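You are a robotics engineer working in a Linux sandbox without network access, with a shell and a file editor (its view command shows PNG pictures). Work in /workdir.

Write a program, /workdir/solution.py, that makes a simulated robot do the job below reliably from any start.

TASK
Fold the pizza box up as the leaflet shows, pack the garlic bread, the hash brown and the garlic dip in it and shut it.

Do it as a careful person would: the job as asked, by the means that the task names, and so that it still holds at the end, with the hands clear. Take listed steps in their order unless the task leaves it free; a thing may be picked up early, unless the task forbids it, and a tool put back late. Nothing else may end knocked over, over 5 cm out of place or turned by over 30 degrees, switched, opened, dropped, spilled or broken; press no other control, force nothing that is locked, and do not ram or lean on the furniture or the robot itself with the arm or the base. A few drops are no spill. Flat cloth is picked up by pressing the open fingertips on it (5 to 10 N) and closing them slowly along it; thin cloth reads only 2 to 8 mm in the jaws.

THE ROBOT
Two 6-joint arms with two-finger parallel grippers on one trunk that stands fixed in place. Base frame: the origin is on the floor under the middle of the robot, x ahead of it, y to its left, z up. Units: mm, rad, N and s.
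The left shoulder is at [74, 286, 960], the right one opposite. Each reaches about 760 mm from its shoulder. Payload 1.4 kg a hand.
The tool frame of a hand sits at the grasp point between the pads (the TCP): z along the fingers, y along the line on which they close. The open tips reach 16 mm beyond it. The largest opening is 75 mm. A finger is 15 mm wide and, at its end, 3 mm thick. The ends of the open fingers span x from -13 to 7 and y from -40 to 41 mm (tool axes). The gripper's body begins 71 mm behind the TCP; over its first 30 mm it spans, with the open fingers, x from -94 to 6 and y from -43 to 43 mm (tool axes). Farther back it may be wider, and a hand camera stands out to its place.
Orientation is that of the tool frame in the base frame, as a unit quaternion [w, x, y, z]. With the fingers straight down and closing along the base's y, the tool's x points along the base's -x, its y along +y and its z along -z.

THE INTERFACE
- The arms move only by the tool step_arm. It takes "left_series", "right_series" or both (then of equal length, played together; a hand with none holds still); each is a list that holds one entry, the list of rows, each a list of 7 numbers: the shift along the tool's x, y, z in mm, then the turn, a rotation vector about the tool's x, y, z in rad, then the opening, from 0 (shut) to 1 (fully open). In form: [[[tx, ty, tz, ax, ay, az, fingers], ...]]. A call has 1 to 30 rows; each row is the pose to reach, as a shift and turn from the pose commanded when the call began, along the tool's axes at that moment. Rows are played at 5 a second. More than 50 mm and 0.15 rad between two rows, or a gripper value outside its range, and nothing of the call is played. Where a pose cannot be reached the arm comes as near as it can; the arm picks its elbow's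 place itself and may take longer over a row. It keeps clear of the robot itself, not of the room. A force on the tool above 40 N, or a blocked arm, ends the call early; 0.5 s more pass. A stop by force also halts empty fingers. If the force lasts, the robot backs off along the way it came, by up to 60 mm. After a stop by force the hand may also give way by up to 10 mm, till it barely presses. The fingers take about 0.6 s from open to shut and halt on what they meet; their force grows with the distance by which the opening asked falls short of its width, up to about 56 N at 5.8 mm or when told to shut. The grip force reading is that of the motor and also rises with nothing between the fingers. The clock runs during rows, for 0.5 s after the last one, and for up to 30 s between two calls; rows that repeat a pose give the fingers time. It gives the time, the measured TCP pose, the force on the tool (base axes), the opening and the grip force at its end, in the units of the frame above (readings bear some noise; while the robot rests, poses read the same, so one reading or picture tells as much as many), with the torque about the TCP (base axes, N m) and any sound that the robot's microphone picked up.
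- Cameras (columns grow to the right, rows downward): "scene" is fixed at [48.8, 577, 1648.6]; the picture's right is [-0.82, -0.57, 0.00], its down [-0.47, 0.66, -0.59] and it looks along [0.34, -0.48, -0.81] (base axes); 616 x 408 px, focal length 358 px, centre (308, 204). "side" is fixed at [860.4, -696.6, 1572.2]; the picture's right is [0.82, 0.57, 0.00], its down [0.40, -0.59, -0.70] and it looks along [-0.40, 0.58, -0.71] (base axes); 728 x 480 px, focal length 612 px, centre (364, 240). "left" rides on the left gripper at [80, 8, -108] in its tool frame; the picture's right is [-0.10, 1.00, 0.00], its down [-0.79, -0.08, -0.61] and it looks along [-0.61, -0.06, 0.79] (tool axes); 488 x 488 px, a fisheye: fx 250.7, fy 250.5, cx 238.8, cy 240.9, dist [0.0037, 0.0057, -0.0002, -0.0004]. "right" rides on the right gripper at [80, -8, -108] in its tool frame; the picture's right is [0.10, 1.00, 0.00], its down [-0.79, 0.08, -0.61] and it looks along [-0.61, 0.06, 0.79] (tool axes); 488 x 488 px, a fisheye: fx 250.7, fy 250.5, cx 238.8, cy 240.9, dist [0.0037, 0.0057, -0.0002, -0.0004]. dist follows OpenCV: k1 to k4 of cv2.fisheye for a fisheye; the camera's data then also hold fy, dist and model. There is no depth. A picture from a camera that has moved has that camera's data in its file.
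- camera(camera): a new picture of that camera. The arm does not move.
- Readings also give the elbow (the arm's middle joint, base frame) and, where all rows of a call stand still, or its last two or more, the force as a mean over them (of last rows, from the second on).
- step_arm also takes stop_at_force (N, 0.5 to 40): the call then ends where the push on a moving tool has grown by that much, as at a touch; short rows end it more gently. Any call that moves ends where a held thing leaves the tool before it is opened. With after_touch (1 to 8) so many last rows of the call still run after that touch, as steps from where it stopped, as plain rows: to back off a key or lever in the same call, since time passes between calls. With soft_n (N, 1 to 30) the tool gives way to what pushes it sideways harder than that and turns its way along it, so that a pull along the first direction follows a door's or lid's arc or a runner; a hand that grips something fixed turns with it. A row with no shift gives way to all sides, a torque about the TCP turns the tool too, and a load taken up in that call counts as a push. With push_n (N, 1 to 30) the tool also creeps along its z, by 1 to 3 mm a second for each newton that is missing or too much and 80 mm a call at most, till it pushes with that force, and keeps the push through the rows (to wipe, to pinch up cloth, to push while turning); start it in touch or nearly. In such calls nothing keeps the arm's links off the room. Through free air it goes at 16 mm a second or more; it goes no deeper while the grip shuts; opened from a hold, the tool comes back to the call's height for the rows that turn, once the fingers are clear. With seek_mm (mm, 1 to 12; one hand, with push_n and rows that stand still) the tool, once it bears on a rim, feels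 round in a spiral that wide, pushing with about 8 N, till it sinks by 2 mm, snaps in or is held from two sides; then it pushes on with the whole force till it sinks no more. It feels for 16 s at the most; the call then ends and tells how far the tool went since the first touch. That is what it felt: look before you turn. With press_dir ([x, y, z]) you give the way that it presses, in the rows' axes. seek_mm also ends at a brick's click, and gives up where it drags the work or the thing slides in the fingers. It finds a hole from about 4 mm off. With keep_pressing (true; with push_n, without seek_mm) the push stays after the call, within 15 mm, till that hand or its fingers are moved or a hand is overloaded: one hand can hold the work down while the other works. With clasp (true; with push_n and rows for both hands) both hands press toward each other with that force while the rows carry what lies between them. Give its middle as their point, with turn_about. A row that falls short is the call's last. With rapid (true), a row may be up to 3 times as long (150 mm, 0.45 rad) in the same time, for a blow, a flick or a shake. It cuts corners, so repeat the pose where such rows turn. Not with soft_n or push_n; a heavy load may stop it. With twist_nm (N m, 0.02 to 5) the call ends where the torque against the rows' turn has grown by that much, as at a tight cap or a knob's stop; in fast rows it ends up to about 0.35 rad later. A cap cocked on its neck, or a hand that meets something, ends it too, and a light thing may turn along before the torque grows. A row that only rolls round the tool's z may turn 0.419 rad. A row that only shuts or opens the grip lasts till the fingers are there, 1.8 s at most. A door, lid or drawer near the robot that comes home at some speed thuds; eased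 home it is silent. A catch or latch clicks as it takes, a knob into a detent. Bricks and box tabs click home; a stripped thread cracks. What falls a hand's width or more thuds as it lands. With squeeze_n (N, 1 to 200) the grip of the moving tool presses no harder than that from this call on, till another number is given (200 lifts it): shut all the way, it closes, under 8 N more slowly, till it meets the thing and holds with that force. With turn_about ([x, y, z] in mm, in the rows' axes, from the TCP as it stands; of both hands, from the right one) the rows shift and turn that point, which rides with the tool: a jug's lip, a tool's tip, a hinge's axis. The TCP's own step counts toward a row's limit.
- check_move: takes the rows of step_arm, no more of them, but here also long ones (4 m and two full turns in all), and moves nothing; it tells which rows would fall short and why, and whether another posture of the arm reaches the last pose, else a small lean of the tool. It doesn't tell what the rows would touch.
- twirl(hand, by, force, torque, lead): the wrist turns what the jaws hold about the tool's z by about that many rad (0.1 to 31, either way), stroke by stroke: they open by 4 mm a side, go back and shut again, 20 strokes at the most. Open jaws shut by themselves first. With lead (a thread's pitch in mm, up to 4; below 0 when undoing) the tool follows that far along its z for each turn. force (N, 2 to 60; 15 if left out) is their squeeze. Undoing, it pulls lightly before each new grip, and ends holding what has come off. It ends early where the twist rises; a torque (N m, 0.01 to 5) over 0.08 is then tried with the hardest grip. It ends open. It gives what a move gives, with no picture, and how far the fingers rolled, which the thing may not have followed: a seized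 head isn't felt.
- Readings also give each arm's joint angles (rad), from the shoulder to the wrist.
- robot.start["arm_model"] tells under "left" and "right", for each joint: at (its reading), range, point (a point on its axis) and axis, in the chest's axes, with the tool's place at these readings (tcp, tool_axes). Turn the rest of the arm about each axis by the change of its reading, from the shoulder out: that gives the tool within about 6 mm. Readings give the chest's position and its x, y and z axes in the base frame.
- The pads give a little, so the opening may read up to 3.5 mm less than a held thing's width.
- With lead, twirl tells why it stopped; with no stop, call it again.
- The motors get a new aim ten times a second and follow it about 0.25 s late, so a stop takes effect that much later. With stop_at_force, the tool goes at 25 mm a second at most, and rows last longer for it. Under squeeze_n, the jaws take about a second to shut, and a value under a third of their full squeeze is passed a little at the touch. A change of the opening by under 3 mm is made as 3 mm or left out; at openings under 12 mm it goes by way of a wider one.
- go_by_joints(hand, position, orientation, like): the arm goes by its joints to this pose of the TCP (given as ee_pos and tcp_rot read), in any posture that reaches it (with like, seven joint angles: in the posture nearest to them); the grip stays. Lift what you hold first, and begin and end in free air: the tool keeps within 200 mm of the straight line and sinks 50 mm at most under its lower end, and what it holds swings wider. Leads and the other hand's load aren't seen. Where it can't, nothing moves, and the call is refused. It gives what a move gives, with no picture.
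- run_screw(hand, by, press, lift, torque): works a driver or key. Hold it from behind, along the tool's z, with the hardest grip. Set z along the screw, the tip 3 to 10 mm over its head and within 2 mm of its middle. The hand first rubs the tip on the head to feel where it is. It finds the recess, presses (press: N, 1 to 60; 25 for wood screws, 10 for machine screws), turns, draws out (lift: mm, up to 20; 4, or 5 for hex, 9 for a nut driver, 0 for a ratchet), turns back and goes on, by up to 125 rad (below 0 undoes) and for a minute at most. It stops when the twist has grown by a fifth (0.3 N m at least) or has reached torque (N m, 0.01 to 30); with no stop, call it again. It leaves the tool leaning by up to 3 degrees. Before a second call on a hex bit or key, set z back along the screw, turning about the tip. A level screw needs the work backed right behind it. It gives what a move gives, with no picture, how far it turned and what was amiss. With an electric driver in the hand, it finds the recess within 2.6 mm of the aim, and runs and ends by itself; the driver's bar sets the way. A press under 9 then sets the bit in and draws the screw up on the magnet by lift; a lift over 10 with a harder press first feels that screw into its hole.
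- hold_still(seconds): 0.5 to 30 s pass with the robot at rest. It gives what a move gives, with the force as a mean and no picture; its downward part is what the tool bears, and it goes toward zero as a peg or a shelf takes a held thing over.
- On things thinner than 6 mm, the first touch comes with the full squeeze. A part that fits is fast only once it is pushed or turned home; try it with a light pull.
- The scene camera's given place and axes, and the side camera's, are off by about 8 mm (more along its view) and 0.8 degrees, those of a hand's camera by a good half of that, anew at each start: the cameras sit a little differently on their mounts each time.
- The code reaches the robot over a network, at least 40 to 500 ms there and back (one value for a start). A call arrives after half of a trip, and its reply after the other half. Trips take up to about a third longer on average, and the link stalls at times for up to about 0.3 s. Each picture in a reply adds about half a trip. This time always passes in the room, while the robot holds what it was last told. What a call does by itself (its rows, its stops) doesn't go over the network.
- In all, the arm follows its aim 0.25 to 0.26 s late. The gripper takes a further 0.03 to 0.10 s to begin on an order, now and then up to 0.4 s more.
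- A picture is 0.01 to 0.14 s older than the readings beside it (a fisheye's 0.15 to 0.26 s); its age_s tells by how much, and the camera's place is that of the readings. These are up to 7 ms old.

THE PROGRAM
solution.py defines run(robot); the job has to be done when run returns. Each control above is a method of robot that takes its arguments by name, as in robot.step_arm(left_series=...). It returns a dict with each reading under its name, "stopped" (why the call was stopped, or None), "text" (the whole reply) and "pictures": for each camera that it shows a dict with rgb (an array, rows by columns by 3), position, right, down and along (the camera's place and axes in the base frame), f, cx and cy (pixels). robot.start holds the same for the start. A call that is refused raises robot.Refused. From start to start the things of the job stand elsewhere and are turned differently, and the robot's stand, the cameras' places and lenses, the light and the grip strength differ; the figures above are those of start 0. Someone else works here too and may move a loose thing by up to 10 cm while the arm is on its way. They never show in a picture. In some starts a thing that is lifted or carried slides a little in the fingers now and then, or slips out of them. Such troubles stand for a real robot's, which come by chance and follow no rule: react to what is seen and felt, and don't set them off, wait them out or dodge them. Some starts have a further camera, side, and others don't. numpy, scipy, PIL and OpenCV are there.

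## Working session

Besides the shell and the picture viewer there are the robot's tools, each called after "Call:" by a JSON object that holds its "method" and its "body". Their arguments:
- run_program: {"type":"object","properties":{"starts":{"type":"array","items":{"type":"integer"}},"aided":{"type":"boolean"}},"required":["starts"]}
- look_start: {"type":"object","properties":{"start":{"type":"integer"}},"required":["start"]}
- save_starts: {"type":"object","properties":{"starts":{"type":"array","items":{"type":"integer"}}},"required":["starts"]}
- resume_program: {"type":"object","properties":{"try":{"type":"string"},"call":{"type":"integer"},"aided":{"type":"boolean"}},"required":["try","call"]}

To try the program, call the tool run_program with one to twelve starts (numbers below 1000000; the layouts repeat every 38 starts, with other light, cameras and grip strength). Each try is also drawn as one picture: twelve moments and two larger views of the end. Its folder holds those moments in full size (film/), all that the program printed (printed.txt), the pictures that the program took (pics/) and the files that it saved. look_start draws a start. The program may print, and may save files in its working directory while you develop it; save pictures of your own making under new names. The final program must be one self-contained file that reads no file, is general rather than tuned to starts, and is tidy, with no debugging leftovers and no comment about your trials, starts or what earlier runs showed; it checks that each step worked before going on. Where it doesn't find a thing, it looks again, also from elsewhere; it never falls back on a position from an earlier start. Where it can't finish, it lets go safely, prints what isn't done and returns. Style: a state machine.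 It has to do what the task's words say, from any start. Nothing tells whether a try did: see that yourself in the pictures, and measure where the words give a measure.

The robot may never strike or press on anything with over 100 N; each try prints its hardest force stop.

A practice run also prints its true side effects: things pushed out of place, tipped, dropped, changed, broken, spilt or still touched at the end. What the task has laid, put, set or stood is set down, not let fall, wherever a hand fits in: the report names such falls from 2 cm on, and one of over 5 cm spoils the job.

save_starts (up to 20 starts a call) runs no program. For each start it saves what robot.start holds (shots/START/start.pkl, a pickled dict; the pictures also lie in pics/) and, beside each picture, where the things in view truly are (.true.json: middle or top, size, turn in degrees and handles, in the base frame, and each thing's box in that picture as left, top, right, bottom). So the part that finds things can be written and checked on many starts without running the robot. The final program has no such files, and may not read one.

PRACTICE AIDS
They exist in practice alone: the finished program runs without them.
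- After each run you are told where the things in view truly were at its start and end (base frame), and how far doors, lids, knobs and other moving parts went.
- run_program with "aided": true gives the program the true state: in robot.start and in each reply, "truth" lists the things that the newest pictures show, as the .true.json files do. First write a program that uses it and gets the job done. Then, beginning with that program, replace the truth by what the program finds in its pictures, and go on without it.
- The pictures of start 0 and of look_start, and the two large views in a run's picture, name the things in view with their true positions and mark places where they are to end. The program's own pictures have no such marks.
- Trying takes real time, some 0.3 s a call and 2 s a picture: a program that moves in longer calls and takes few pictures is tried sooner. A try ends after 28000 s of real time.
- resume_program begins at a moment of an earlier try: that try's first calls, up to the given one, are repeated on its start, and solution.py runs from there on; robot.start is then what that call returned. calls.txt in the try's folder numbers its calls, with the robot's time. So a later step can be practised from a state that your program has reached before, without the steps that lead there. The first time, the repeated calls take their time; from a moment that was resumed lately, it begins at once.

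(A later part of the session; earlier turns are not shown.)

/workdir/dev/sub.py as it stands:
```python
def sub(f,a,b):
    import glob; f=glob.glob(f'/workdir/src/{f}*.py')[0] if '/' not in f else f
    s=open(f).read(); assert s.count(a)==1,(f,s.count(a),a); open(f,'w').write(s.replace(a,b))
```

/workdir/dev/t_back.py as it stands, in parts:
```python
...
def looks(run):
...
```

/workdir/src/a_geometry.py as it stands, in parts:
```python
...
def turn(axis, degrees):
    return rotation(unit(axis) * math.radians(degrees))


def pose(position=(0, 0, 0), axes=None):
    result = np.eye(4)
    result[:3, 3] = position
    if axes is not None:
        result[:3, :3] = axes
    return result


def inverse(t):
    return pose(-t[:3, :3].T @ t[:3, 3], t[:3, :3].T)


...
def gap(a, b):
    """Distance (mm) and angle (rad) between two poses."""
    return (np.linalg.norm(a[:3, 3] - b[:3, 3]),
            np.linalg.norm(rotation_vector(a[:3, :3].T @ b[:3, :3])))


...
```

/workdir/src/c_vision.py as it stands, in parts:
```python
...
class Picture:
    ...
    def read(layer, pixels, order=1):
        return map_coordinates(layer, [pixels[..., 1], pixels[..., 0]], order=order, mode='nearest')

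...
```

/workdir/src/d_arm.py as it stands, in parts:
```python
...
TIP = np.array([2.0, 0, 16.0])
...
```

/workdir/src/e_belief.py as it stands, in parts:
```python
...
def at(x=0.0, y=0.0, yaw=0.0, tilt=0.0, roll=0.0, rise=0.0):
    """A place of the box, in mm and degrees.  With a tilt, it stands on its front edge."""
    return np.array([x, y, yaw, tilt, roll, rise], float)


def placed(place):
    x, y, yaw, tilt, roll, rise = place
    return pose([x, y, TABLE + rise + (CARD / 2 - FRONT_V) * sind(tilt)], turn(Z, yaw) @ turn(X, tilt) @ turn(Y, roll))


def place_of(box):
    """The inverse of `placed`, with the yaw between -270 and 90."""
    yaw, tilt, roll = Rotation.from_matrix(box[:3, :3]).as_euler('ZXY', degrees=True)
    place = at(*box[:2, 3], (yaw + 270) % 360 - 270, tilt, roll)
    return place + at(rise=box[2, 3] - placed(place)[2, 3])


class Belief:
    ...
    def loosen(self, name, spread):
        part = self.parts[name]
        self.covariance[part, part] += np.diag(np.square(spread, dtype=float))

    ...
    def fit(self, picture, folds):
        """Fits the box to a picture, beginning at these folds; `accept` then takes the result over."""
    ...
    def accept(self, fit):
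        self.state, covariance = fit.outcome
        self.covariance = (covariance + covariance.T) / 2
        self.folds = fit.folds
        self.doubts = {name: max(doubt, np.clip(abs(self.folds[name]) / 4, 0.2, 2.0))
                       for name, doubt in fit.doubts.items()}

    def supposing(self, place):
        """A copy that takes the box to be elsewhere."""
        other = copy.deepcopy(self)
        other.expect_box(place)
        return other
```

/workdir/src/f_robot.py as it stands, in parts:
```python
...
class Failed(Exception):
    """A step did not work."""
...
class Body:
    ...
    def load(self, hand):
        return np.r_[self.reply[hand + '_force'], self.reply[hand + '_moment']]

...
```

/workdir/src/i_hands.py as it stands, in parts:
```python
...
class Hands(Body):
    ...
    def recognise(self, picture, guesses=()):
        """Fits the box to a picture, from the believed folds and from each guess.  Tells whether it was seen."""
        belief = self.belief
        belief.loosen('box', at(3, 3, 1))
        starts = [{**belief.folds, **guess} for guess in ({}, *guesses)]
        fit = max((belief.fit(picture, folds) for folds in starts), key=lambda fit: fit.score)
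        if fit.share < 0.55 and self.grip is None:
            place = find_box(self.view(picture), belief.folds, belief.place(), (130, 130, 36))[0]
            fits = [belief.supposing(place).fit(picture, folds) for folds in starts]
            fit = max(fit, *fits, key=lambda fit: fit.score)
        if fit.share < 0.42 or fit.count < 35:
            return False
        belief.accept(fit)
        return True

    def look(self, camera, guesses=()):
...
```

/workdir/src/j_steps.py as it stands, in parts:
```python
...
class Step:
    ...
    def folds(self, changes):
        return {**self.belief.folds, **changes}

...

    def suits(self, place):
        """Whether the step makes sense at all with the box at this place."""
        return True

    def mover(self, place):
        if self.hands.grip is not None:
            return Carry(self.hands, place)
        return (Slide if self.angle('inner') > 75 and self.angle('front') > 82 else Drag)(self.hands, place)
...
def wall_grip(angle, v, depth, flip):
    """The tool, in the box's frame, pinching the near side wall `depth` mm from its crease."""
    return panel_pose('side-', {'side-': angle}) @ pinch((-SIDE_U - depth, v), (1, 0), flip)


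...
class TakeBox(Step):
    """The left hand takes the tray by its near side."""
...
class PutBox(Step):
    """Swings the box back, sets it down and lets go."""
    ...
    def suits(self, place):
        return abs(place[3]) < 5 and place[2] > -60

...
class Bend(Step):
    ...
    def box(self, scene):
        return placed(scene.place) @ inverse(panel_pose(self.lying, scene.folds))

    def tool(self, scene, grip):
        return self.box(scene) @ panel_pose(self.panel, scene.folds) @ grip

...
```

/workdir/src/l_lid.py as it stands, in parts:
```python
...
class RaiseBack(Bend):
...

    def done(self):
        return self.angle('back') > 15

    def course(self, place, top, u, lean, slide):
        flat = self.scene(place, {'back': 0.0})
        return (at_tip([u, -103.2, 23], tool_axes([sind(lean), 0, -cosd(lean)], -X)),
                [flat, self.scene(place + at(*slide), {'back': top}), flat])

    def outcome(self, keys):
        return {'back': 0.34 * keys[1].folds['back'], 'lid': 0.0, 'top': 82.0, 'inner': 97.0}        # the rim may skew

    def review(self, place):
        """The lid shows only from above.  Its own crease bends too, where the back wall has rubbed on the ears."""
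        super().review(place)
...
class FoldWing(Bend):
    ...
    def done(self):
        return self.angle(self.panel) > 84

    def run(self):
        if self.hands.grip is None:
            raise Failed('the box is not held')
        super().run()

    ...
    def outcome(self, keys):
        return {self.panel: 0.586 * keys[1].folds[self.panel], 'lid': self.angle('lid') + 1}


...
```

```bash
cd /workdir && dev/mk && cat > dev/t_piv.py <<'E'
src=open('/workdir/dev/t_back.py').read().split("if __name__")[0]
exec(src)
import time
run=sys.argv[1]
D=pickle.load(open(f'/workdir/runs/{run}/log.pkl','rb'))
for st,L,make in looks(run):
    if st=='fold the first wing':
        T=[e for e in D['log'] if e['n']==L['n']][0]['true']['pizza box']
        h,p=make(); b=h.belief; print(L['n'],L['camera'],'%.2f'%L['share'],b.place().round(1),T['centre'],T['yaw'],T['tilt'],{k:round(v) for k,v in b.folds.items() if k in('back','lid')})
        grip=wall_grip(90,*TakeBox.GRIP); tool=b.box()@grip
        b.loosen('box',at(3,3,1))
        for a in (-24,-16,-8,8,16,24):
            t=time.time()
            place=place_of(tool@pose(TIP)@pose([0,0,0],turn(Y,a))@pose(-TIP)@inverse(grip))
            o=b.supposing(place); f=o.fit(p,dict(b.folds))
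            print('   ',a,place.round(0),'%.2f %d %.1f'%(f.share,f.count,f.score),f.outcome[0][:6].round(1),round(f.folds['back']),round(f.folds['lid']),'%.1fs'%(time.time()-t))
        n=globals().get('n',0)+1
        if n>=4: break
E
timeout 250 python3 dev/t_piv.py 083_start3103 2>&1 | tail -32; ls runs/083_start3103/pics | grep png | tail -28 | head -6
```

```text
230 right 0.21 [ 382.6  214.4 -212.9   24.5    0.4   -2.2] [388.0, 224.0, 773.0] 148.0 8 {'back': 28, 'lid': 0}
    -24 [ 377.  206. -213.   48.    1.  -41.] 0.04 4 -27.8 [ 382.3  214.1 -212.7   52.3    1.4  -40.3] 29 0 0.9s
    -16 [ 379.  209. -213.   40.    1.  -30.] 0.03 1 -17.5 [ 376.1  211.3 -213.4   40.5    0.6  -29.9] 28 0 0.9s
    -8 [ 381.  212. -213.   32.    0.  -17.] 0.18 13 -22.1 [ 365.9  188.2 -212.9   30.3    0.9  -17.8] 31 1 1.0s
    8 [ 384.  217. -213.   16.    0.   14.] 0.55 109 38.2 [ 380.9  218.1 -212.6    9.7    1.5   13. ] 25 0 1.2s
    16 [ 386.  219. -213.    8.    0.   31.] 0.45 87 25.8 [ 384.8  219.  -213.3    6.     1.7   29. ] 28 0 1.2s
    24 [ 387.  221. -213.    0.    0.   48.] 0.43 82 20.9 [ 386.2  225.3 -212.3    0.2    1.7   47.1] 32 1 1.2s
231 scene 0.34 [ 382.6  214.4 -212.9   24.5    0.4   -2.2] [388.0, 224.0, 773.0] 148.0 8 {'back': 28, 'lid': 0}
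    -24 [ 377.  206. -213.   48.    1.  -41.] 0.30 55 -3.4 [ 384.9  196.7 -213.5   48.3    0.5  -40.4] 28 0 1.1s
    -16 [ 379.  209. -213.   40.    1.  -30.] 0.32 68 3.3 [ 384.4  203.5 -213.3   40.2   -0.2  -29.7] 28 0 1.1s
    -8 [ 381.  212. -213.   32.    0.  -17.] 0.21 49 -38.3 [ 376.4  207.6 -221.1   29.     2.1  -16.5] 26 0 1.3s
    8 [ 384.  217. -213.   16.    0.   14.] 0.57 145 57.0 [ 386.1  213.9 -212.7    9.2    1.3   14. ] 26 0 1.3s
    16 [ 386.  219. -213.    8.    0.   31.] 0.52 133 52.3 [ 385.6  224.9 -212.3    6.9    0.3   28.9] 27 0 1.3s
    24 [ 387.  221. -213.    0.    0.   48.] 0.44 113 26.4 [ 388.6  237.7 -212.6    5.    -1.    46.9] 28 0 1.7s
235 right 0.26 [ 382.6  214.4 -212.9   24.5    0.4   -2.2] [388.0, 224.0, 773.0] 148.0 8 {'back': 28, 'lid': 0}
    -24 [ 377.  206. -213.   48.    1.  -41.] 0.05 6 -36.6 [ 387.1  211.9 -212.9   51.7    0.2  -40. ] 26 -1 1.3s
    -16 [ 379.  209. -213.   40.    1.  -30.] 0.00 0 -33.1 [ 379.1  208.9 -213.1   40.5    0.5  -29.9] 28 0 1.2s
    -8 [ 381.  212. -213.   32.    0.  -17.] 0.13 16 -34.4 [ 367.3  188.4 -212.9   27.6    1.   -17.9] 29 2 1.3s
    8 [ 384.  217. -213.   16.    0.   14.] 0.62 120 53.4 [ 381.2  214.8 -212.8    9.7    1.1   12.6] 27 -3 1.5s
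    16 [ 386.  219. -213.    8.    0.   31.] 0.46 86 25.9 [ 384.6  217.3 -213.2    4.9    1.5   29.5] 32 -2 1.5s
    24 [ 387.  221. -213.    0.    0.   48.] 0.40 75 18.1 [ 388.1  221.1 -213.2   -0.3    1.5   47.6] 34 1 1.3s
236 scene 0.31 [ 382.6  214.4 -212.9   24.5    0.4   -2.2] [388.0, 224.0, 773.0] 148.0 8 {'back': 28, 'lid': 0}
    -24 [ 377.  206. -213.   48.    1.  -41.] 0.29 54 -4.4 [ 381.9  197.8 -213.2   48.3    0.3  -40.7] 28 0 1.4s
    -16 [ 379.  209. -213.   40.    1.  -30.] 0.34 74 9.0 [ 381.3  205.2 -213.1   39.8    0.4  -29.6] 28 0 1.4s
    -8 [ 381.  212. -213.   32.    0.  -17.] 0.25 62 -23.0 [ 375.3  208.3 -215.9   28.    -1.1  -17. ] 16 -7 1.4s
    8 [ 384.  217. -213.   16.    0.   14.] 0.58 153 62.9 [ 385.8  213.4 -212.7    9.1    1.1   13.8] 27 -2 1.8s
    16 [ 386.  219. -213.    8.    0.   31.] 0.60 153 71.8 [ 385.6  224.3 -212.2    7.     0.4   28.7] 28 -2 1.5s
    24 [ 387.  221. -213.    0.    0.   48.] 0.45 115 27.8 [ 388.5  237.8 -212.6    5.1   -0.9   46.7] 30 -3 1.5s
242_left.png
249_left.png
252_left.png
256_left.png
262_left.png
265_left.png
```

```bash
cd /workdir && python3 - <<'E'
exec(open('dev/sub.py').read())
sub('i_', """        if fit.share < 0.42 or fit.count < 35:
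            return False
        belief.accept(fit)
        return True
""", """        slipped = fit.share < 0.42 and self.grip is not None
        if slipped:
            fit = max((other.fit(picture, belief.folds) for other in self.slips()), key=lambda fit: fit.score)
        if fit.share < (0.55 if slipped else 0.42) or fit.count < (80 if slipped else 35):
            return False
        belief.accept(fit)
        if slipped:
            self.grip = inverse(belief.box()) @ self.tool('left')
        return True

    def slips(self):
        \"\"\"Beliefs that take the held box to have turned and sunk in the jaws.\"\"\"
        for angle, sunk in itertools.product((-10, 0, 8, 16, 24), (0, 12)):
            other = self.belief.supposing(
                place_of(self.tool('left') @ pose(sunk * Z, turn(Y, angle)) @ inverse(self.grip)))
            other.loosen('box', at(tilt=3, rise=5))
            yield other
""")
sub('j_', """    def done(self):
        return self.hands.grip is not None

    def moments(self, place):
        box = placed(place)
        tool = box @ wall_grip(90, *self.GRIP)
""", """    def done(self):
        grip = self.hands.grip
        return grip is not None and (np.array(gap(grip, wall_grip(90, *self.GRIP))) < [8, 0.14]).all()

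    def run(self):
        if self.hands.grip is not None:        # it has slipped in the jaws
            PutBox(self.hands).run()
        super().run()

    def moments(self, place):
        box = placed(place)
        tool = box @ wall_grip(90, *self.GRIP)
""")
sub('l_', """    def run(self):
        if self.hands.grip is None:
            raise Failed('the box is not held')
""", """    def suits(self, place):
        return place[5] < 10        # the front edge rests on the table

    def run(self):
        if self.hands.grip is None:
            raise Failed('the box is not held')
""")
E
dev/mk; cat dev/rig.py | head -120; grep -n "def gap" -A6 src/a_*.py
```

```text
# ---------------- dev rig: only logs; the job does not use the truth ----------------
import pickle,os,time,zlib,base64,traceback
np.set_printoptions(suppress=True,precision=1,linewidth=200)
TN={'left side':'side-','right side':'side+','left front ear':'front ear-','right front ear':'front ear+','left back ear':'back ear-','right back ear':'back ear+','front wall':'front','wall top':'top','inner wall':'inner','back wall':'back','lid':'lid','lid flap':'flap','left lid wing':'wing-','right lid wing':'wing+'}
SHORT=lambda k:k.replace('front ear','fe').replace('back ear','be').replace('side','s').replace('wing','w')
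class Spy:
    def __init__(s,robot):
        s.r=robot; s.start=robot.start; s.Refused=robot.Refused; s.log=[]; s.truth={}; s.note(robot.start); s.n=0; s.job=None; s.snaps={}; s.lines=[]; s.looks=[]; s.t=robot.start.get('t',0); s.state=''; s.depth=0; s.aim={}
    def off(s,hand): return apply(inverse(s.aim[hand])@s.job.hands.tool(hand),TIP)-TIP
    def say(s,*a): s.lines.append(' '.join(map(str,a))); open('log.txt','a').write(s.lines[-1]+'\n')
    def snap(s,state):
        h=s.job.hands; d={k:v for k,v in vars(h).items() if k not in('robot','belief','chains','reply','room')}
        s.snaps[s.n]=pickle.dumps(dict(hands=d,belief={k:v for k,v in vars(h.belief).items() if k!='chains'},room={k:getattr(h.room,k) for k in('edge','leaflet','board','foods','packed')},reply={k:v for k,v in h.reply.items() if k not in('pictures','truth')},truth=s.truth,model=s.model,state=state,attempts=dict(s.job.attempts)))
    def note(s,r):
        s.fresh=set()
        for t in r.get('truth') or []: s.truth[t['name']]=t; s.fresh.add(t['name'])
    def __getattr__(s,name):
        def call(**kw):
            r=getattr(s.r,name)(**kw); s.note(r); s.n+=1; s.t=r.get('t',s.t)
            e=dict(n=s.n,name=name,kw=kw,reply={k:v for k,v in r.items() if k not in('pictures','truth')},true=dict(s.truth),state=s.state)
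            for l in r['text'].split('\n'):
                if any(w in l for w in('click','thud','crack','heard','leant')): s.say('   SOUND @%d'%s.n,l[:100])
            if name=='step_arm':
                h='left' if 'left_series' in kw else 'right'; F=np.array(r[h+'_force'])
                if VERBOSE or np.linalg.norm(F)>30: s.say('     @%d %s %d rows w%.1f F'%(s.n,h,len(kw[h+'_series'][0]),r[h+'_gripper_width']),F,s.show())
            s.log.append(e); return r
        return call
    def folds(s): return {v:s.truth['pizza box '+k]['now'] for k,v in TN.items() if 'pizza box '+k in s.truth}
    def place(s): t=s.truth.get('pizza box'); return np.array([*t['centre'][:2],(t['yaw']+270)%360-270,t['tilt']]) if t else np.zeros(4)
    def show(s,names=None): return ' '.join(f'{SHORT(k)}={v:.0f}' for k,v in s.folds().items() if (k in names if names is not None else abs(v)>=2))+' box %.0f %.0f %.0f %.0f'%tuple(s.place())
    def save(s): pickle.dump(dict(log=s.log,snaps=s.snaps,model=s.model,looks=s.looks),open('log.pkl','wb'))
VERBOSE=False; STOP_AT=None
def instrument(spy):
    def wrap(cls,name):
        def deco(f): old=getattr(cls,name); setattr(cls,name,lambda self,*a,**k:f(old,self,*a,**k))
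        return deco
    @wrap(Hands,'recognise')
    def _(old,h,picture,guesses=()):
        b=h.belief; fits=[]; fit0=Belief.fit; prior=dict(state=b.state.copy(),cov=b.covariance.astype(np.float32),folds=dict(b.folds),doubts=dict(b.doubts))
        Belief.fit=lambda *a:(fits.append(fit0(*a)),fits[-1])[1]
        try: ok=old(h,picture,guesses)
        finally: Belief.fit=fit0
        f=max(fits,key=lambda f:f.score); T=spy.folds(); e=b.place()[:3]-spy.place()[:3]
        spy.looks.append(dict(n=spy.n,camera=picture.camera,angles=picture.angles,usable=np.packbits(picture.usable),guesses=list(guesses),ok=ok,share=f.share,count=f.count,true=T,place=spy.place(),held=h.grip is not None,after=dict(b.folds),err=e,**prior))
        off=' '.join('%s %.0f/%.0f'%(SHORT(k),b.folds[k],T[k]) for k in T if abs(b.folds[k]-T[k])>5)
        spy.say('   look @%d %s %s %.2f %d%s'%(spy.n,picture.camera,'ok' if ok else 'NO',f.share,f.count,' wide' if len(fits)>1+len(guesses) else ''),*((e,off) if T else ())); return ok
    @wrap(Step,'choose')
    def _(old,step,moving=None):
        spy.depth+=1; t=time.time()
        try: c=old(step,moving)
        finally: spy.depth-=1
        if not spy.depth:
            m=c and step.hands.margin(step.moments(step.belief.place() if c[1] is None else c[1],**c[0]),-99,step.obstacles())
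            spy.say('   plan',type(step).__name__,*((*c[0].values(),'' if c[1] is None else 'at %s'%c[1][:4],'m%.0f'%m) if c else ('NONE',)),'%.0fs'%(time.time()-t) if time.time()-t>3 else '')
        return c
    @wrap(Body,'trace')
    def _(old,b,hand,stops,**k): spy.aim[hand]=stops[-1].tool; return old(b,hand,stops,**k)
    @wrap(Body,'expect_width')
    def _(old,b,hand,low,high,what): spy.say('   width %s %.1f'%(what,b.width(hand)),b.load(hand)[:3],'off',spy.off(hand),spy.show()); return old(b,hand,low,high,what)
    for cls in (Step,Survey):
        @wrap(cls,'recover')
        def _(old,step): spy.say('   FAIL',sys.exc_info()[1],'|',spy.show()); return old(step)
    @wrap(Job,'advance')
    def _(old,job,state):
        if job.steps[state].done():
            if state=='survey':
                r=job.hands.room; spy.say('   room',r.edge,None if r.leaflet is None else place_of(r.leaflet)[:3],place_of(r.board)[:3],*[(r.foods[k][:2,3]-spy.truth[k]['centre'][:2]) for k in r.foods if k in spy.truth])
            return old(job,state)
        spy.snap(state); spy.state=state
        if state==STOP_AT: raise Failed('dev stop')
        spy.say(f'== {state} #{job.attempts[state]+1:.0f} @{spy.n} t={spy.t:.0f}'); after=old(job,state); spy.say('   ->',spy.show()); spy.save(); return after
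import sys
def run(robot):
    spy=Spy(robot); instrument(spy)
    if 'RESUME' in globals():
        d=pickle.loads(zlib.decompress(base64.b64decode(RESUME[1]))); spy.n=RESUME[0]; spy.truth={**d['truth'],**spy.truth}; spy.model=d['model']
        def init(h,robot):
            vars(h).update(d['hands']); h.robot=robot; h.reply=d['reply']; h.chains={k:Chain(spy.model[k],np.array([0,0,960.])) for k in HANDS}
            h.belief=Belief(h.chains); vars(h.belief).update(d['belief']); h.room=Room(); vars(h.room).update(d['room']); h.room.update()
        Hands.__init__=init; job=Job(spy); job.attempts.update({k:v for k,v in d['attempts'].items() if k!=d['state']}); job.steps['survey'].finished=True
        first=job.advance; job.states=job.states[job.states.index(d['state']):]
    else: spy.model=robot.start['arm_model']; job=Job(spy)
    spy.job=job
    try:
        job.run(); job.hands.picture('scene'); spy.say('END t=%.0f'%spy.t,spy.show(),*[apply(inverse(placed(at(*spy.place()[:3]))),spy.truth[k]['centre']) for k in FOODS if k in spy.truth])
    except Exception: spy.say('CRASH',traceback.format_exc()); print('CRASH')
    finally: spy.save()
85:def gap(a, b):
86-    """Distance (mm) and angle (rad) between two poses."""
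87-    return (np.linalg.norm(a[:3, 3] - b[:3, 3]),
88-            np.linalg.norm(rotation_vector(a[:3, :3].T @ b[:3, :3])))
89-
90-
91-def heading(t):
```

```bash
cd /workdir && cat > dev/t_held.py <<'E'
import pickle,glob,numpy as np
rows=[];rise=[]
for f in sorted(glob.glob('/workdir/runs/07[89]_*/log.pkl')+glob.glob('/workdir/runs/08[1-3]_*/log.pkl')):
    D=pickle.load(open(f,'rb'))
    L=[l for l in D['looks'] if l['held']]
    if L: print(f.split('/')[3],' '.join('%s%.2f/%.0f'%(l['camera'][0],l['share'],l['state'][5]) for l in L[:8]))
E
timeout 100 python3 dev/t_held.py | cut -c1-120 | tail -50
```

```text
079_start1067 r0.53/1 r0.56/-0 r0.55/1 r0.48/-0
079_start2014 r0.57/1 r0.55/0 r0.51/0 r0.54/-0
079_start2015 r0.54/0 r0.56/-0 r0.63/0 r0.57/-1
079_start2016 r0.57/1 r0.51/0 r0.42/1 r0.47/0
079_start2018 r0.43/1 r0.59/-1 r0.50/2 r0.45/1
079_start2020 r0.47/1 r0.61/1 r0.62/1 r0.60/1
079_start2029 r0.57/2 r0.58/0 r0.48/2 r0.46/1
079_start2030 r0.64/0 r0.57/-1 r0.52/-0 r0.51/-1
079_start2036 r0.57/1 r0.55/1 r0.58/-1 r0.57/-1
079_start2037 r0.64/1 r0.60/-0 r0.62/0 r0.58/-1
079_start2040 r0.55/1 r0.61/-0 r0.48/1 r0.54/0
079_start2046 r0.54/-1 r0.47/-1 r0.48/0 r0.48/-1
081_start3045 r0.55/1 r0.53/-0 r0.52/1 r0.51/-0
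081_start3047 r0.57/1 r0.45/0 r0.51/1 r0.49/0
081_start3050 r0.65/-0 r0.63/-1 r0.43/1 r0.54/-0
081_start3051 r0.51/1 r0.54/-0 r0.54/0 r0.44/-0
081_start3052 r0.54/2 r0.55/1 r0.41/1 s0.56/1 r0.48/-0
081_start3057 r0.43/1 r0.57/0 r0.47/1 r0.53/1
081_start3058 r0.59/0 r0.56/-1 r0.58/1 r0.52/-1
081_start3061 r0.52/1 r0.50/-0 r0.45/1 r0.52/0
081_start3067 r0.45/1 r0.52/1 r0.55/1 r0.50/-0
081_start3068 r0.59/-1 r0.54/-1 r0.60/-1 r0.47/-1
081_start3069 r0.64/3 r0.54/2 r0.53/1 r0.48/1
081_start3071 r0.58/1 r0.56/-0 r0.49/1 r0.57/-1
082_start3073 r0.48/1 r0.40/-0 r0.63/-0 r0.60/1 r0.47/-0
082_start3074 r0.62/0 r0.57/-1 r0.57/-1 r0.58/-1
082_start3077 r0.59/1 r0.56/-1 r0.53/1 r0.55/0
082_start3078 r0.57/1 r0.56/0 r0.56/0 r0.53/-1
082_start3080 r0.63/-1 r0.64/-2 r0.56/-1 r0.58/-1
082_start3082 r0.58/1 r0.59/-0 r0.64/0 r0.60/0
082_start3084 r0.64/-0 r0.62/-1 r0.51/0 r0.61/-0
082_start3086 r0.66/0 r0.61/-1 r0.51/-0 r0.57/-1
082_start3087 r0.53/2 r0.64/0 r0.54/1 r0.58/0
082_start3091 r0.44/1 r0.49/-0 r0.45/0 r0.44/0
082_start3093 r0.46/2 r0.50/1 r0.44/1 r0.49/-0
082_start3097 r0.71/-0 r0.62/-1 r0.49/-1 r0.64/-1
083_start3099 r0.44/2 r0.55/2 r0.52/1 r0.52/1
083_start3102 r0.43/1 r0.48/0 r0.49/0 r0.44/-0
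083_start3103 r0.21/-2 s0.34/-2 r0.26/-2 s0.31/-2 r0.18/-2 s0.33/-2 r0.28/-2 s0.32/-2
083_start3105 r0.57/0 r0.56/-1 r0.54/-0 r0.50/-0
083_start3108 r0.45/1 r0.47/-0 r0.46/1 r0.49/-0
083_start3112 r0.56/2 r0.62/-0 r0.53/2 r0.60/1
083_start3113 r0.62/1 r0.48/-1 r0.63/1 r0.56/0
083_start3114 r0.53/0 r0.61/-2 r0.51/0 r0.58/-0
083_start3115 r0.69/2 r0.62/0 r0.59/2 r0.60/1
083_start3117 r0.60/1 r0.56/0 r0.53/1 r0.54/0
083_start3119 r0.48/2 r0.58/1 r0.60/1 r0.47/0
083_start3120 r0.64/1 r0.50/0 r0.46/1 r0.50/-0
```

```bash
cd /workdir && dev/mk -s "set the box ready" 083_start3103 236 && python3 -c "import ast;ast.parse(open('solution.py').read())"
```

```text
(no output)
```

Call:
{"method": "resume_program", "body": {"try": "083_start3103", "call": 236, "aided": true}}

```text
start 3103: the program ran to its end; ended at 735 s after 50 calls; force stops 0; side effects: none; picture: runs/084_start3103/film.png
truly, at the start (base frame, mm): pizza box middle [431.0, 259.0, 741.0], turned 29.0 degrees; garlic bread middle [504.0, -70.0, 760.0], turned 15.0 degrees; pizza box inside top [430.0, 260.0, 743.0], turned 29.0 degrees; hash brown middle [512.0, -160.0, 759.0], turned 5.0 degrees; garlic dip middle [548.0, -237.0, 764.0], turned 23.0 degrees; pizza box left side middle [322.0, 197.0, 741.0], turned to 0.0 degrees (shut 90.0, open 0.0); pizza box left back ear middle [258.0, 310.0, 741.0], turned to 0.0 degrees (shut 90.0, open 0.0); pizza box left front ear middle [387.0, 82.0, 741.0], turned to 0.0 degrees (shut 90.0, open 0.0); pizza box back wall middle [367.0, 373.0, 741.0], turned to -0.0 degrees (shut 90.0, open 0.0); pizza box front wall middle [495.0, 145.0, 741.0], turned to -0.0 degrees (shut 90.0, open 0.0); pizza box wall top middle [509.0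, 121.0, 741.0], turned to 0.0 degrees (shut 90.0, open 0.0); pizza box inner wall middle [522.0, 98.0, 741.0], turned to 0.0 degrees (shut 90.0, open 0.0); pizza box right side middle [540.0, 321.0, 741.0], turned to 0.0 degrees (shut 90.0, open 0.0); pizza box left lid wing middle [202.0, 428.0, 741.0], turned to 0.0 degrees (shut 90.0, open 0.0); pizza box right back ear middle [476.0, 434.0, 741.0], turned to 0.0 degrees (shut 90.0, open 0.0); pizza box lid middle [305.0, 482.0, 741.0], turned to 0.0 degrees (shut 90.0, open 0.0)
truly, at the end (base frame, mm): pizza box middle [391.0, 149.0, 741.0], turned -6.0 degrees; garlic bread middle [504.0, -70.0, 760.0], turned 15.0 degrees; pizza box inside top [392.0, 151.0, 743.0], turned -6.0 degrees; hash brown middle [512.0, -160.0, 759.0], turned 5.0 degrees; garlic dip middle [548.0, -237.0, 764.0], turned 23.0 degrees; pizza box left lid wing middle [322.0, 395.0, 825.0], turned to 91.2 degrees (shut 90.0, open 0.0); pizza box lid flap middle [428.0, 477.0, 868.0], turned to 76.7 degrees (shut 90.0, open 0.0); pizza box lid middle [419.0, 390.0, 806.0], turned to -1.7 degrees (shut 90.0, open 0.0); pizza box left back ear middle [329.0, 262.0, 766.0], turned to 87.2 degrees (shut 90.0, open 0.0); pizza box right lid wing middle [514.0, 374.0, 825.0], turned to 90.9 degrees (shut 90.0, open 0.0); pizza box back wall middle [406.0, 277.0, 752.0], turned to 26.7 degrees (shut 90.0, open 0.0); pizza box left side middle [290.0, 161.0, 766.0], turned to 89.7 degrees (shut 90.0, open 0.0); pizza box right back ear middle [478.0, 246.0, 766.0], turned to 84.7 degrees (shut 90.0, open 0.0); order board middle [521.0, -153.0, 745.0], turned 11.0 degrees
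truly, parts that move: pizza box left side turns from 90 (shut) to 0 (open) degrees: 0 at the start, -0.1 to 133.3 on the way, 89.7 at the end; pizza box left back ear turns from 90 (shut) to 0 (open) degrees: 0 at the start, -0.4 to 148.3 on the way, 87.2 at the end; pizza box left front ear turns from 90 (shut) to 0 (open) degrees: 0 at the start, 0 to 149.5 on the way, 89.6 at the end; pizza box back wall turns from 90 (shut) to 0 (open) degrees: -0 at the start, -0.9 to 85.9 on the way, 26.7 at the end; pizza box front wall turns from 90 (shut) to 0 (open) degrees: -0 at the start, -2 to 90.5 on the way, 89.4 at the end; pizza box wall top turns from 90 (shut) to 0 (open) degrees: 0 at the start, 0 to 96.9 on the way, 93.2 at the end; pizza box inner wall turns from 90 (shut) to 0 (open) degrees: 0 at the start, 0 to 110.4 on the way, 86 at the end; pizza box right side turns from 90 (shut) to 0 (open) degrees: 0 at the start, -0.1 to 149.8 on the way, 89.7 at the end
fold the first wing: the box has moved
Giving up: dev stop.  Not done: set the box ready, pack the garlic bread, pack the hash brown, pack the garlic dip, shut the lid.
```

```bash
cd /workdir; dev/lg 084_3103 - | cut -c1-210 | head -50
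```

```text
== fold the first wing #1 @236 t=578
   plan FoldWing 157 10  m10
   look @239 right ok 0.63 124 wide [-5.5 -3.7 -0.5]
   -> s-=90 s+=90 fe-=90 fe+=90 be-=87 be+=85 front=89 top=95 inner=84 back=28 lid=-3 box 388 224 -212 8
== fold the first wing #1 @239 t=584
   plan FoldWing 157 10 at [ 400.  185. -213.   25.] m10
   plan Carry 330 0  m2
   plan FoldWing 157 10  m10
   width wing- 2.1 [-1.8  1.   0.4] off [ 1.1 -1.3  1. ] s-=90 s+=90 fe-=90 fe+=90 be-=87 be+=85 front=89 top=95 inner=84 back=28 lid=-3 box 408 190 -213 23
   width wing- 2.1 [ 0.9 -0.1 -1.4] off [3.2 2.4 0.1] s-=90 s+=90 fe-=90 fe+=90 be-=87 be+=85 front=89 top=95 inner=84 back=27 lid=-3 flap=-14 w-=153 box 407 187 -212 24
   -> s-=90 s+=90 fe-=90 fe+=90 be-=87 be+=85 front=89 top=95 inner=84 back=28 lid=-3 w-=91 box 407 189 -213 24
== fold the second wing #1 @250 t=630
   plan FoldWing 157 10 at [ 415.  215. -197.   25.] m10
   plan Carry 330 0  m10
   plan FoldWing 157 10  m10
   width wing+ 2.1 [-0.2  0.1  0.1] off [ 0.7 -0.1  0.1] s-=90 s+=90 fe-=90 fe+=90 be-=87 be+=85 front=89 top=95 inner=85 back=28 lid=-3 w-=91 box 422 223 -197 23
   width wing+ 2.1 [-0.2  0.5 -0.4] off [-1.6  0.4  0.6] s-=92 s+=90 fe-=90 fe+=90 be-=87 be+=85 front=89 top=94 inner=85 back=26 lid=-2 flap=-12 w-=91 w+=152 box 424 227 -198 23
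   -> s-=90 s+=90 fe-=90 fe+=90 be-=87 be+=85 front=89 top=94 inner=85 back=27 lid=-2 w-=91 w+=91 box 424 224 -197 23
== put the box down #1 @261 t=670
   plan PutBox at [365. 145. -15.   0.] m10
   plan Carry 390 0  m10
   plan PutBox  m10
   -> s-=90 s+=90 fe-=90 fe+=90 be-=87 be+=85 front=89 top=94 inner=85 back=27 lid=-2 w-=91 w+=91 box 362 151 -15 0
== fold the flap #1 @267 t=686
   plan FoldFlap 50 0 -1 20 0 at [385. 145.  -7.   0.] m10
   plan Slide 0 1 0 0  m10
   width front wall 9.0 [-1.3  0.7  0.1] off [ 1.4 -1.3 -1.6] s-=90 s+=90 fe-=90 fe+=90 be-=87 be+=85 front=90 top=94 inner=86 back=27 lid=-2 w-=91 w+=91 box 362 149 -15 0
   plan FoldFlap 50 0 -1 20 0  m10
   look @277 left ok 0.54 89 wide [-1.7 -4.8 -0.2]
   width flap 2.1 [-0.2  1.3  0.4] off [1.2 0.3 0.7] s-=90 s+=90 fe-=90 fe+=90 be-=87 be+=85 front=89 top=93 inner=86 back=26 flap=19 w-=91 w+=91 box 389 148 -7 0
   width flap 2.1 [1.5 0.7 0.8] off [-2.   0.6  0.4] s-=90 s+=90 fe-=90 fe+=90 be-=87 be+=85 front=89 top=93 inner=86 back=26 flap=131 w-=91 w+=91 box 392 149 -7 0
   -> s-=90 s+=90 fe-=90 fe+=90 be-=87 be+=85 front=89 top=93 inner=86 back=27 flap=77 w-=91 w+=91 box 391 149 -6 0
END t=735 s-=90 s+=90 fe-=90 fe+=90 be-=87 be+=85 front=89 top=93 inner=86 back=27 flap=77 w-=91 w+=91 box 391 149 -6 0 [ 135.3 -206.    20. ] [ 152.6 -294.7   19. ] [ 196.5 -367.5   24. ]
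```

```bash
cd /workdir && cp -r src old/src_084 && dev/mk final && awk 'length>120' solution.py | wc -l && python3 -c "import ast;ast.parse(open('solution.py').read())" && grep -n -i -E "truth|pickle|open\(|trial|debug|TODO" solution.py | head; wc -l solution.py; head -30 solution.py
```

```text
0
2617 solution.py
import contextlib
import copy
import itertools
import math
import re
from collections import Counter, namedtuple
from functools import partial

import cv2
import numpy as np
from scipy.linalg import block_diag
from scipy.ndimage import gaussian_filter, map_coordinates, maximum_filter1d, uniform_filter1d
from scipy.optimize import least_squares
from scipy.spatial import ConvexHull, cKDTree
from scipy.spatial.transform import Rotation

X, Y, Z = np.eye(3)
HANDS = ('left', 'right')


# --------------------------------------------------------------------------
# Geometry (mm; poses are 4 x 4 matrices)
# --------------------------------------------------------------------------

def unit(v):
    v = np.asarray(v, float)
    return v / np.linalg.norm(v, axis=-1, keepdims=True)


def sind(degrees):
```

Call:
{"method": "run_program", "body": {"starts": [4000,4001,4002,4003,4004,4005,4006,4007,4008,4009,4010,4011]}}

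```text
start 4000: the program ran to its end; ended at 924 s after 313 calls; force stops 0; side effects: none; picture: runs/085_start4000/film.png
truly, at the start (base frame, mm): pizza box middle [418.0, 232.0, 741.0], turned 12.0 degrees; garlic bread middle [354.0, -188.0, 760.0], turned 69.0 degrees; pizza box inside top [418.0, 234.0, 743.0], turned 12.0 degrees; hash brown middle [431.0, -235.0, 759.0], turned 59.0 degrees; garlic dip middle [515.0, -252.0, 764.0], turned 77.0 degrees; order board middle [431.0, -224.0, 745.0], turned 65.0 degrees; pizza box left front ear middle [323.0, 77.0, 741.0], turned to -0.0 degrees (shut 90.0, open 0.0); pizza box inner wall middle [456.0, 51.0, 741.0], turned to 0.0 degrees (shut 90.0, open 0.0); pizza box left side middle [295.0, 206.0, 741.0], turned to 0.0 degrees (shut 90.0, open 0.0); pizza box wall top middle [451.0, 78.0, 741.0], turned to 0.0 degrees (shut 90.0, open 0.0); pizza box front wall middle [445.0, 104.0, 741.0], turned to -0.0 degrees (shut 90.0, open 0.0); pizza box left back ear middle [268.0, 334.0, 741.0], turned to 0.0 degrees (shut 90.0, open 0.0); pizza box right front ear middle [568.0, 129.0, 741.0], turned to 0.0 degrees (shut 90.0, open 0.0); pizza box back wall middle [391.0, 360.0, 741.0], turned to 0.0 degrees (shut 90.0, open 0.0); pizza box right side middle [541.0, 258.0, 741.0], turned to 0.0 degrees (shut 90.0, open 0.0)
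truly, at the end (base frame, mm): pizza box middle [371.0, 139.0, 741.0], turned -15.0 degrees; garlic bread middle [414.0, 131.0, 753.0], turned 60.0 degrees; pizza box inside top [371.0, 141.0, 743.0], turned -15.0 degrees; hash brown middle [344.0, 195.0, 752.0], turned 75.0 degrees; garlic dip middle [318.0, 113.0, 757.0], turned 172.0 degrees; pizza box left back ear middle [326.0, 259.0, 765.0], turned to 89.4 degrees (shut 90.0, open 0.0); order board middle [431.0, -224.0, 745.0], turned 65.0 degrees; pizza box back wall middle [399.0, 243.0, 766.0], turned to 87.5 degrees (shut 90.0, open 0.0); pizza box left lid wing middle [279.0, 169.0, 767.0], turned to 91.9 degrees (shut 90.0, open 0.0); pizza box left side middle [273.0, 166.0, 766.0], turned to 90.2 degrees (shut 90.0, open 0.0); pizza box right back ear middle [470.0, 219.0, 766.0], turned to 89.4 degrees (shut 90.0, open 0.0); pizza box lid middle [372.0, 146.0, 786.0], turned to 94.4 degrees (shut 90.0, open 0.0)
truly, parts that move: pizza box left front ear turns from 90 (shut) to 0 (open) degrees: -0 at the start, -0 to 149.1 on the way, 89.6 at the end; pizza box inner wall turns from 90 (shut) to 0 (open) degrees: 0 at the start, 0 to 110.3 on the way, 84.8 at the end; pizza box left side turns from 90 (shut) to 0 (open) degrees: 0 at the start, -0.1 to 133 on the way, 90.2 at the end; pizza box wall top turns from 90 (shut) to 0 (open) degrees: 0 at the start, 0 to 97.5 on the way, 94.3 at the end; pizza box front wall turns from 90 (shut) to 0 (open) degrees: -0 at the start, -2.4 to 90.6 on the way, 89.4 at the end; pizza box left back ear turns from 90 (shut) to 0 (open) degrees: 0 at the start, -0.7 to 149.2 on the way, 89.4 at the end; pizza box right front ear turns from 90 (shut) to 0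 (open) degrees: 0 at the start, -36.8 to 143.8 on the way, 89.6 at the end; pizza box back wall turns from 90 (shut) to 0 (open) degrees: 0 at the start, -0.3 to 89.9 on the way, 87.5 at the end
The box is folded, packed and shut.

start 4001: the program ran to its end; ended at 956 s after 354 calls; force stops 0; side effects: none; picture: runs/085_start4001/film.png
truly, at the start (base frame, mm): pizza box middle [467.0, 182.0, 741.0], turned -1.0 degrees; garlic bread middle [538.0, -306.0, 760.0], turned -146.0 degrees; pizza box inside top [467.0, 184.0, 743.0], turned -1.0 degrees; hash brown middle [502.0, -223.0, 759.0], turned -156.0 degrees; garlic dip middle [443.0, -161.0, 764.0], turned -138.0 degrees; pizza box left front ear middle [340.0, 51.0, 741.0], turned to -0.0 degrees (shut 90.0, open 0.0); pizza box left side middle [342.0, 184.0, 741.0], turned to 0.0 degrees (shut 90.0, open 0.0); pizza box front wall middle [466.0, 52.0, 741.0], turned to -0.0 degrees (shut 90.0, open 0.0); pizza box wall top middle [465.0, 24.0, 741.0], turned to 0.0 degrees (shut 90.0, open 0.0); pizza box inner wall middle [465.0, -3.0, 741.0], turned to 0.0 degrees (shut 90.0, open 0.0); pizza box left back ear middle [343.0, 314.0, 741.0], turned to 0.0 degrees (shut 90.0, open 0.0); pizza box back wall middle [469.0, 313.0, 741.0], turned to -0.0 degrees (shut 90.0, open 0.0); pizza box right front ear middle [591.0, 48.0, 741.0], turned to -0.0 degrees (shut 90.0, open 0.0); pizza box right side middle [593.0, 181.0, 741.0], turned to 0.0 degrees (shut 90.0, open 0.0); pizza box right back ear middle [594.0, 311.0, 741.0], turned to 0.0 degrees (shut 90.0, open 0.0); pizza box left lid wing middle [355.0, 443.0, 741.0], turned to 0.0 degrees (shut 90.0, open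 0.0)
truly, at the end (base frame, mm): pizza box middle [391.0, 124.0, 741.0], turned -15.0 degrees; garlic bread middle [432.0, 115.0, 753.0], turned -106.0 degrees; pizza box inside top [392.0, 126.0, 743.0], turned -15.0 degrees; hash brown middle [363.0, 176.0, 752.0], turned -105.0 degrees; garlic dip middle [341.0, 98.0, 757.0], turned -44.0 degrees; pizza box left back ear middle [347.0, 244.0, 766.0], turned to 89.4 degrees (shut 90.0, open 0.0); pizza box back wall middle [420.0, 228.0, 766.0], turned to 87.5 degrees (shut 90.0, open 0.0); order board middle [496.0, -232.0, 745.0], turned -150.0 degrees; pizza box left lid wing middle [300.0, 154.0, 767.0], turned to 92.4 degrees (shut 90.0, open 0.0); pizza box left side middle [293.0, 151.0, 766.0], turned to 89.8 degrees (shut 90.0, open 0.0); pizza box right back ear middle [491.0, 204.0, 766.0], turned to 89.4 degrees (shut 90.0, open 0.0); pizza box lid middle [393.0, 131.0, 786.0], turned to 94.4 degrees (shut 90.0, open 0.0)
truly, parts that move: pizza box left front ear turns from 90 (shut) to 0 (open) degrees: -0 at the start, -0 to 149.6 on the way, 89.6 at the end; pizza box left side turns from 90 (shut) to 0 (open) degrees: 0 at the start, -3.7 to 133.3 on the way, 89.8 at the end; pizza box front wall turns from 90 (shut) to 0 (open) degrees: -0 at the start, -2.2 to 90.5 on the way, 89.4 at the end; pizza box wall top turns from 90 (shut) to 0 (open) degrees: 0 at the start, 0 to 101.9 on the way, 93.4 at the end; pizza box inner wall turns from 90 (shut) to 0 (open) degrees: 0 at the start, -0.3 to 109.7 on the way, 85.8 at the end; pizza box left back ear turns from 90 (shut) to 0 (open) degrees: 0 at the start, -0.9 to 148.6 on the way, 89.4 at the end; pizza box back wall turns from 90 (shut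) to 0 (open) degrees: -0 at the start, -0.5 to 89.7 on the way, 87.5 at the end; pizza box right front ear turns from 90 (shut) to 0 (open) degrees: -0 at the start, -32.9 to 144.8 on the way, 89.6 at the end
start the near side: the left arm stopped: stopped in row 12 (left hand): the held thing left the tool; the commanded pose is now the measured one
The box is folded, packed and shut.

start 4002: the program ran to its end; ended at 895 s after 319 calls; force stops 0; side effects: none; picture: runs/085_start4002/film.png
truly, at the start (base frame, mm): pizza box middle [423.0, 11.0, 741.0], turned 11.0 degrees; garlic bread middle [531.0, -283.0, 760.0], turned 38.0 degrees; pizza box inside top [423.0, 13.0, 743.0], turned 11.0 degrees; hash brown middle [574.0, -363.0, 759.0], turned 28.0 degrees; garlic dip middle [637.0, -420.0, 764.0], turned 46.0 degrees; pizza box left side middle [300.0, -13.0, 741.0], turned to 0.0 degrees (shut 90.0, open 0.0); pizza box left back ear middle [275.0, 115.0, 741.0], turned to 0.0 degrees (shut 90.0, open 0.0); pizza box back wall middle [398.0, 139.0, 741.0], turned to 0.0 degrees (shut 90.0, open 0.0); pizza box left front ear middle [325.0, -143.0, 741.0], turned to -0.0 degrees (shut 90.0, open 0.0); pizza box left lid wing middle [259.0, 243.0, 741.0], turned to 0.0 degrees (shut 90.0, open 0.0); pizza box lid middle [373.0, 263.0, 741.0], turned to 0.0 degrees (shut 90.0, open 0.0); pizza box front wall middle [448.0, -117.0, 741.0], turned to -0.0 degrees (shut 90.0, open 0.0); pizza box wall top middle [454.0, -144.0, 741.0], turned to 0.0 degrees (shut 90.0, open 0.0); pizza box right side middle [546.0, 35.0, 741.0], turned to 0.0 degrees (shut 90.0, open 0.0); pizza box right back ear middle [521.0, 163.0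, 741.0], turned to 0.0 degrees (shut 90.0, open 0.0); pizza box inner wall middle [459.0, -170.0, 741.0], turned to 0.0 degrees (shut 90.0, open 0.0)
truly, at the end (base frame, mm): pizza box middle [372.0, 115.0, 741.0], turned -16.0 degrees; garlic bread middle [413.0, 106.0, 753.0], turned 75.0 degrees; pizza box inside top [372.0, 116.0, 743.0], turned -16.0 degrees; hash brown middle [344.0, 173.0, 752.0], turned 74.0 degrees; garlic dip middle [318.0, 85.0, 757.0], turned 141.0 degrees; pizza box left back ear middle [329.0, 235.0, 766.0], turned to 89.4 degrees (shut 90.0, open 0.0); pizza box back wall middle [402.0, 218.0, 766.0], turned to 87.5 degrees (shut 90.0, open 0.0); pizza box left lid wing middle [281.0, 145.0, 767.0], turned to 92.0 degrees (shut 90.0, open 0.0); pizza box left side middle [274.0, 143.0, 766.0], turned to 89.8 degrees (shut 90.0, open 0.0); order board middle [579.0, -353.0, 745.0], turned 34.0 degrees; pizza box right back ear middle [472.0, 194.0, 766.0], turned to 89.4 degrees (shut 90.0, open 0.0); pizza box lid middle [374.0, 121.0, 786.0], turned to 94.4 degrees (shut 90.0, open 0.0)
truly, parts that move: pizza box left side turns from 90 (shut) to 0 (open) degrees: 0 at the start, -0.1 to 133.8 on the way, 89.8 at the end; pizza box left back ear turns from 90 (shut) to 0 (open) degrees: 0 at the start, -0.5 to 148.1 on the way, 89.4 at the end; pizza box back wall turns from 90 (shut) to 0 (open) degrees: 0 at the start, -0.5 to 88.7 on the way, 87.5 at the end; pizza box left front ear turns from 90 (shut) to 0 (open) degrees: -0 at the start, -0 to 149.5 on the way, 89.6 at the end; pizza box left lid wing turns from 90 (shut) to 0 (open) degrees: 0 at the start, -0.1 to 154.3 on the way, 92 at the end; pizza box lid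 turns from 90 (shut) to 0 (open) degrees: 0 at the start, -1.8 to 94.4 on the way, 94.4 at the end; pizza box front wall turns from 90 (shut) to 0 (open) degrees: -0 at the start, -1.8 to 90.5 on the way, 89.4 at the end; pizza box wall top turns from 90 (shut) to 0 (open) degrees: 0 at the start, 0 to 97.1 on the way, 92.9 at the end
The box is folded, packed and shut.

start 4003: the program ran to its end; ended at 854 s after 318 calls; force stops 0; side effects: none; picture: runs/085_start4003/film.png
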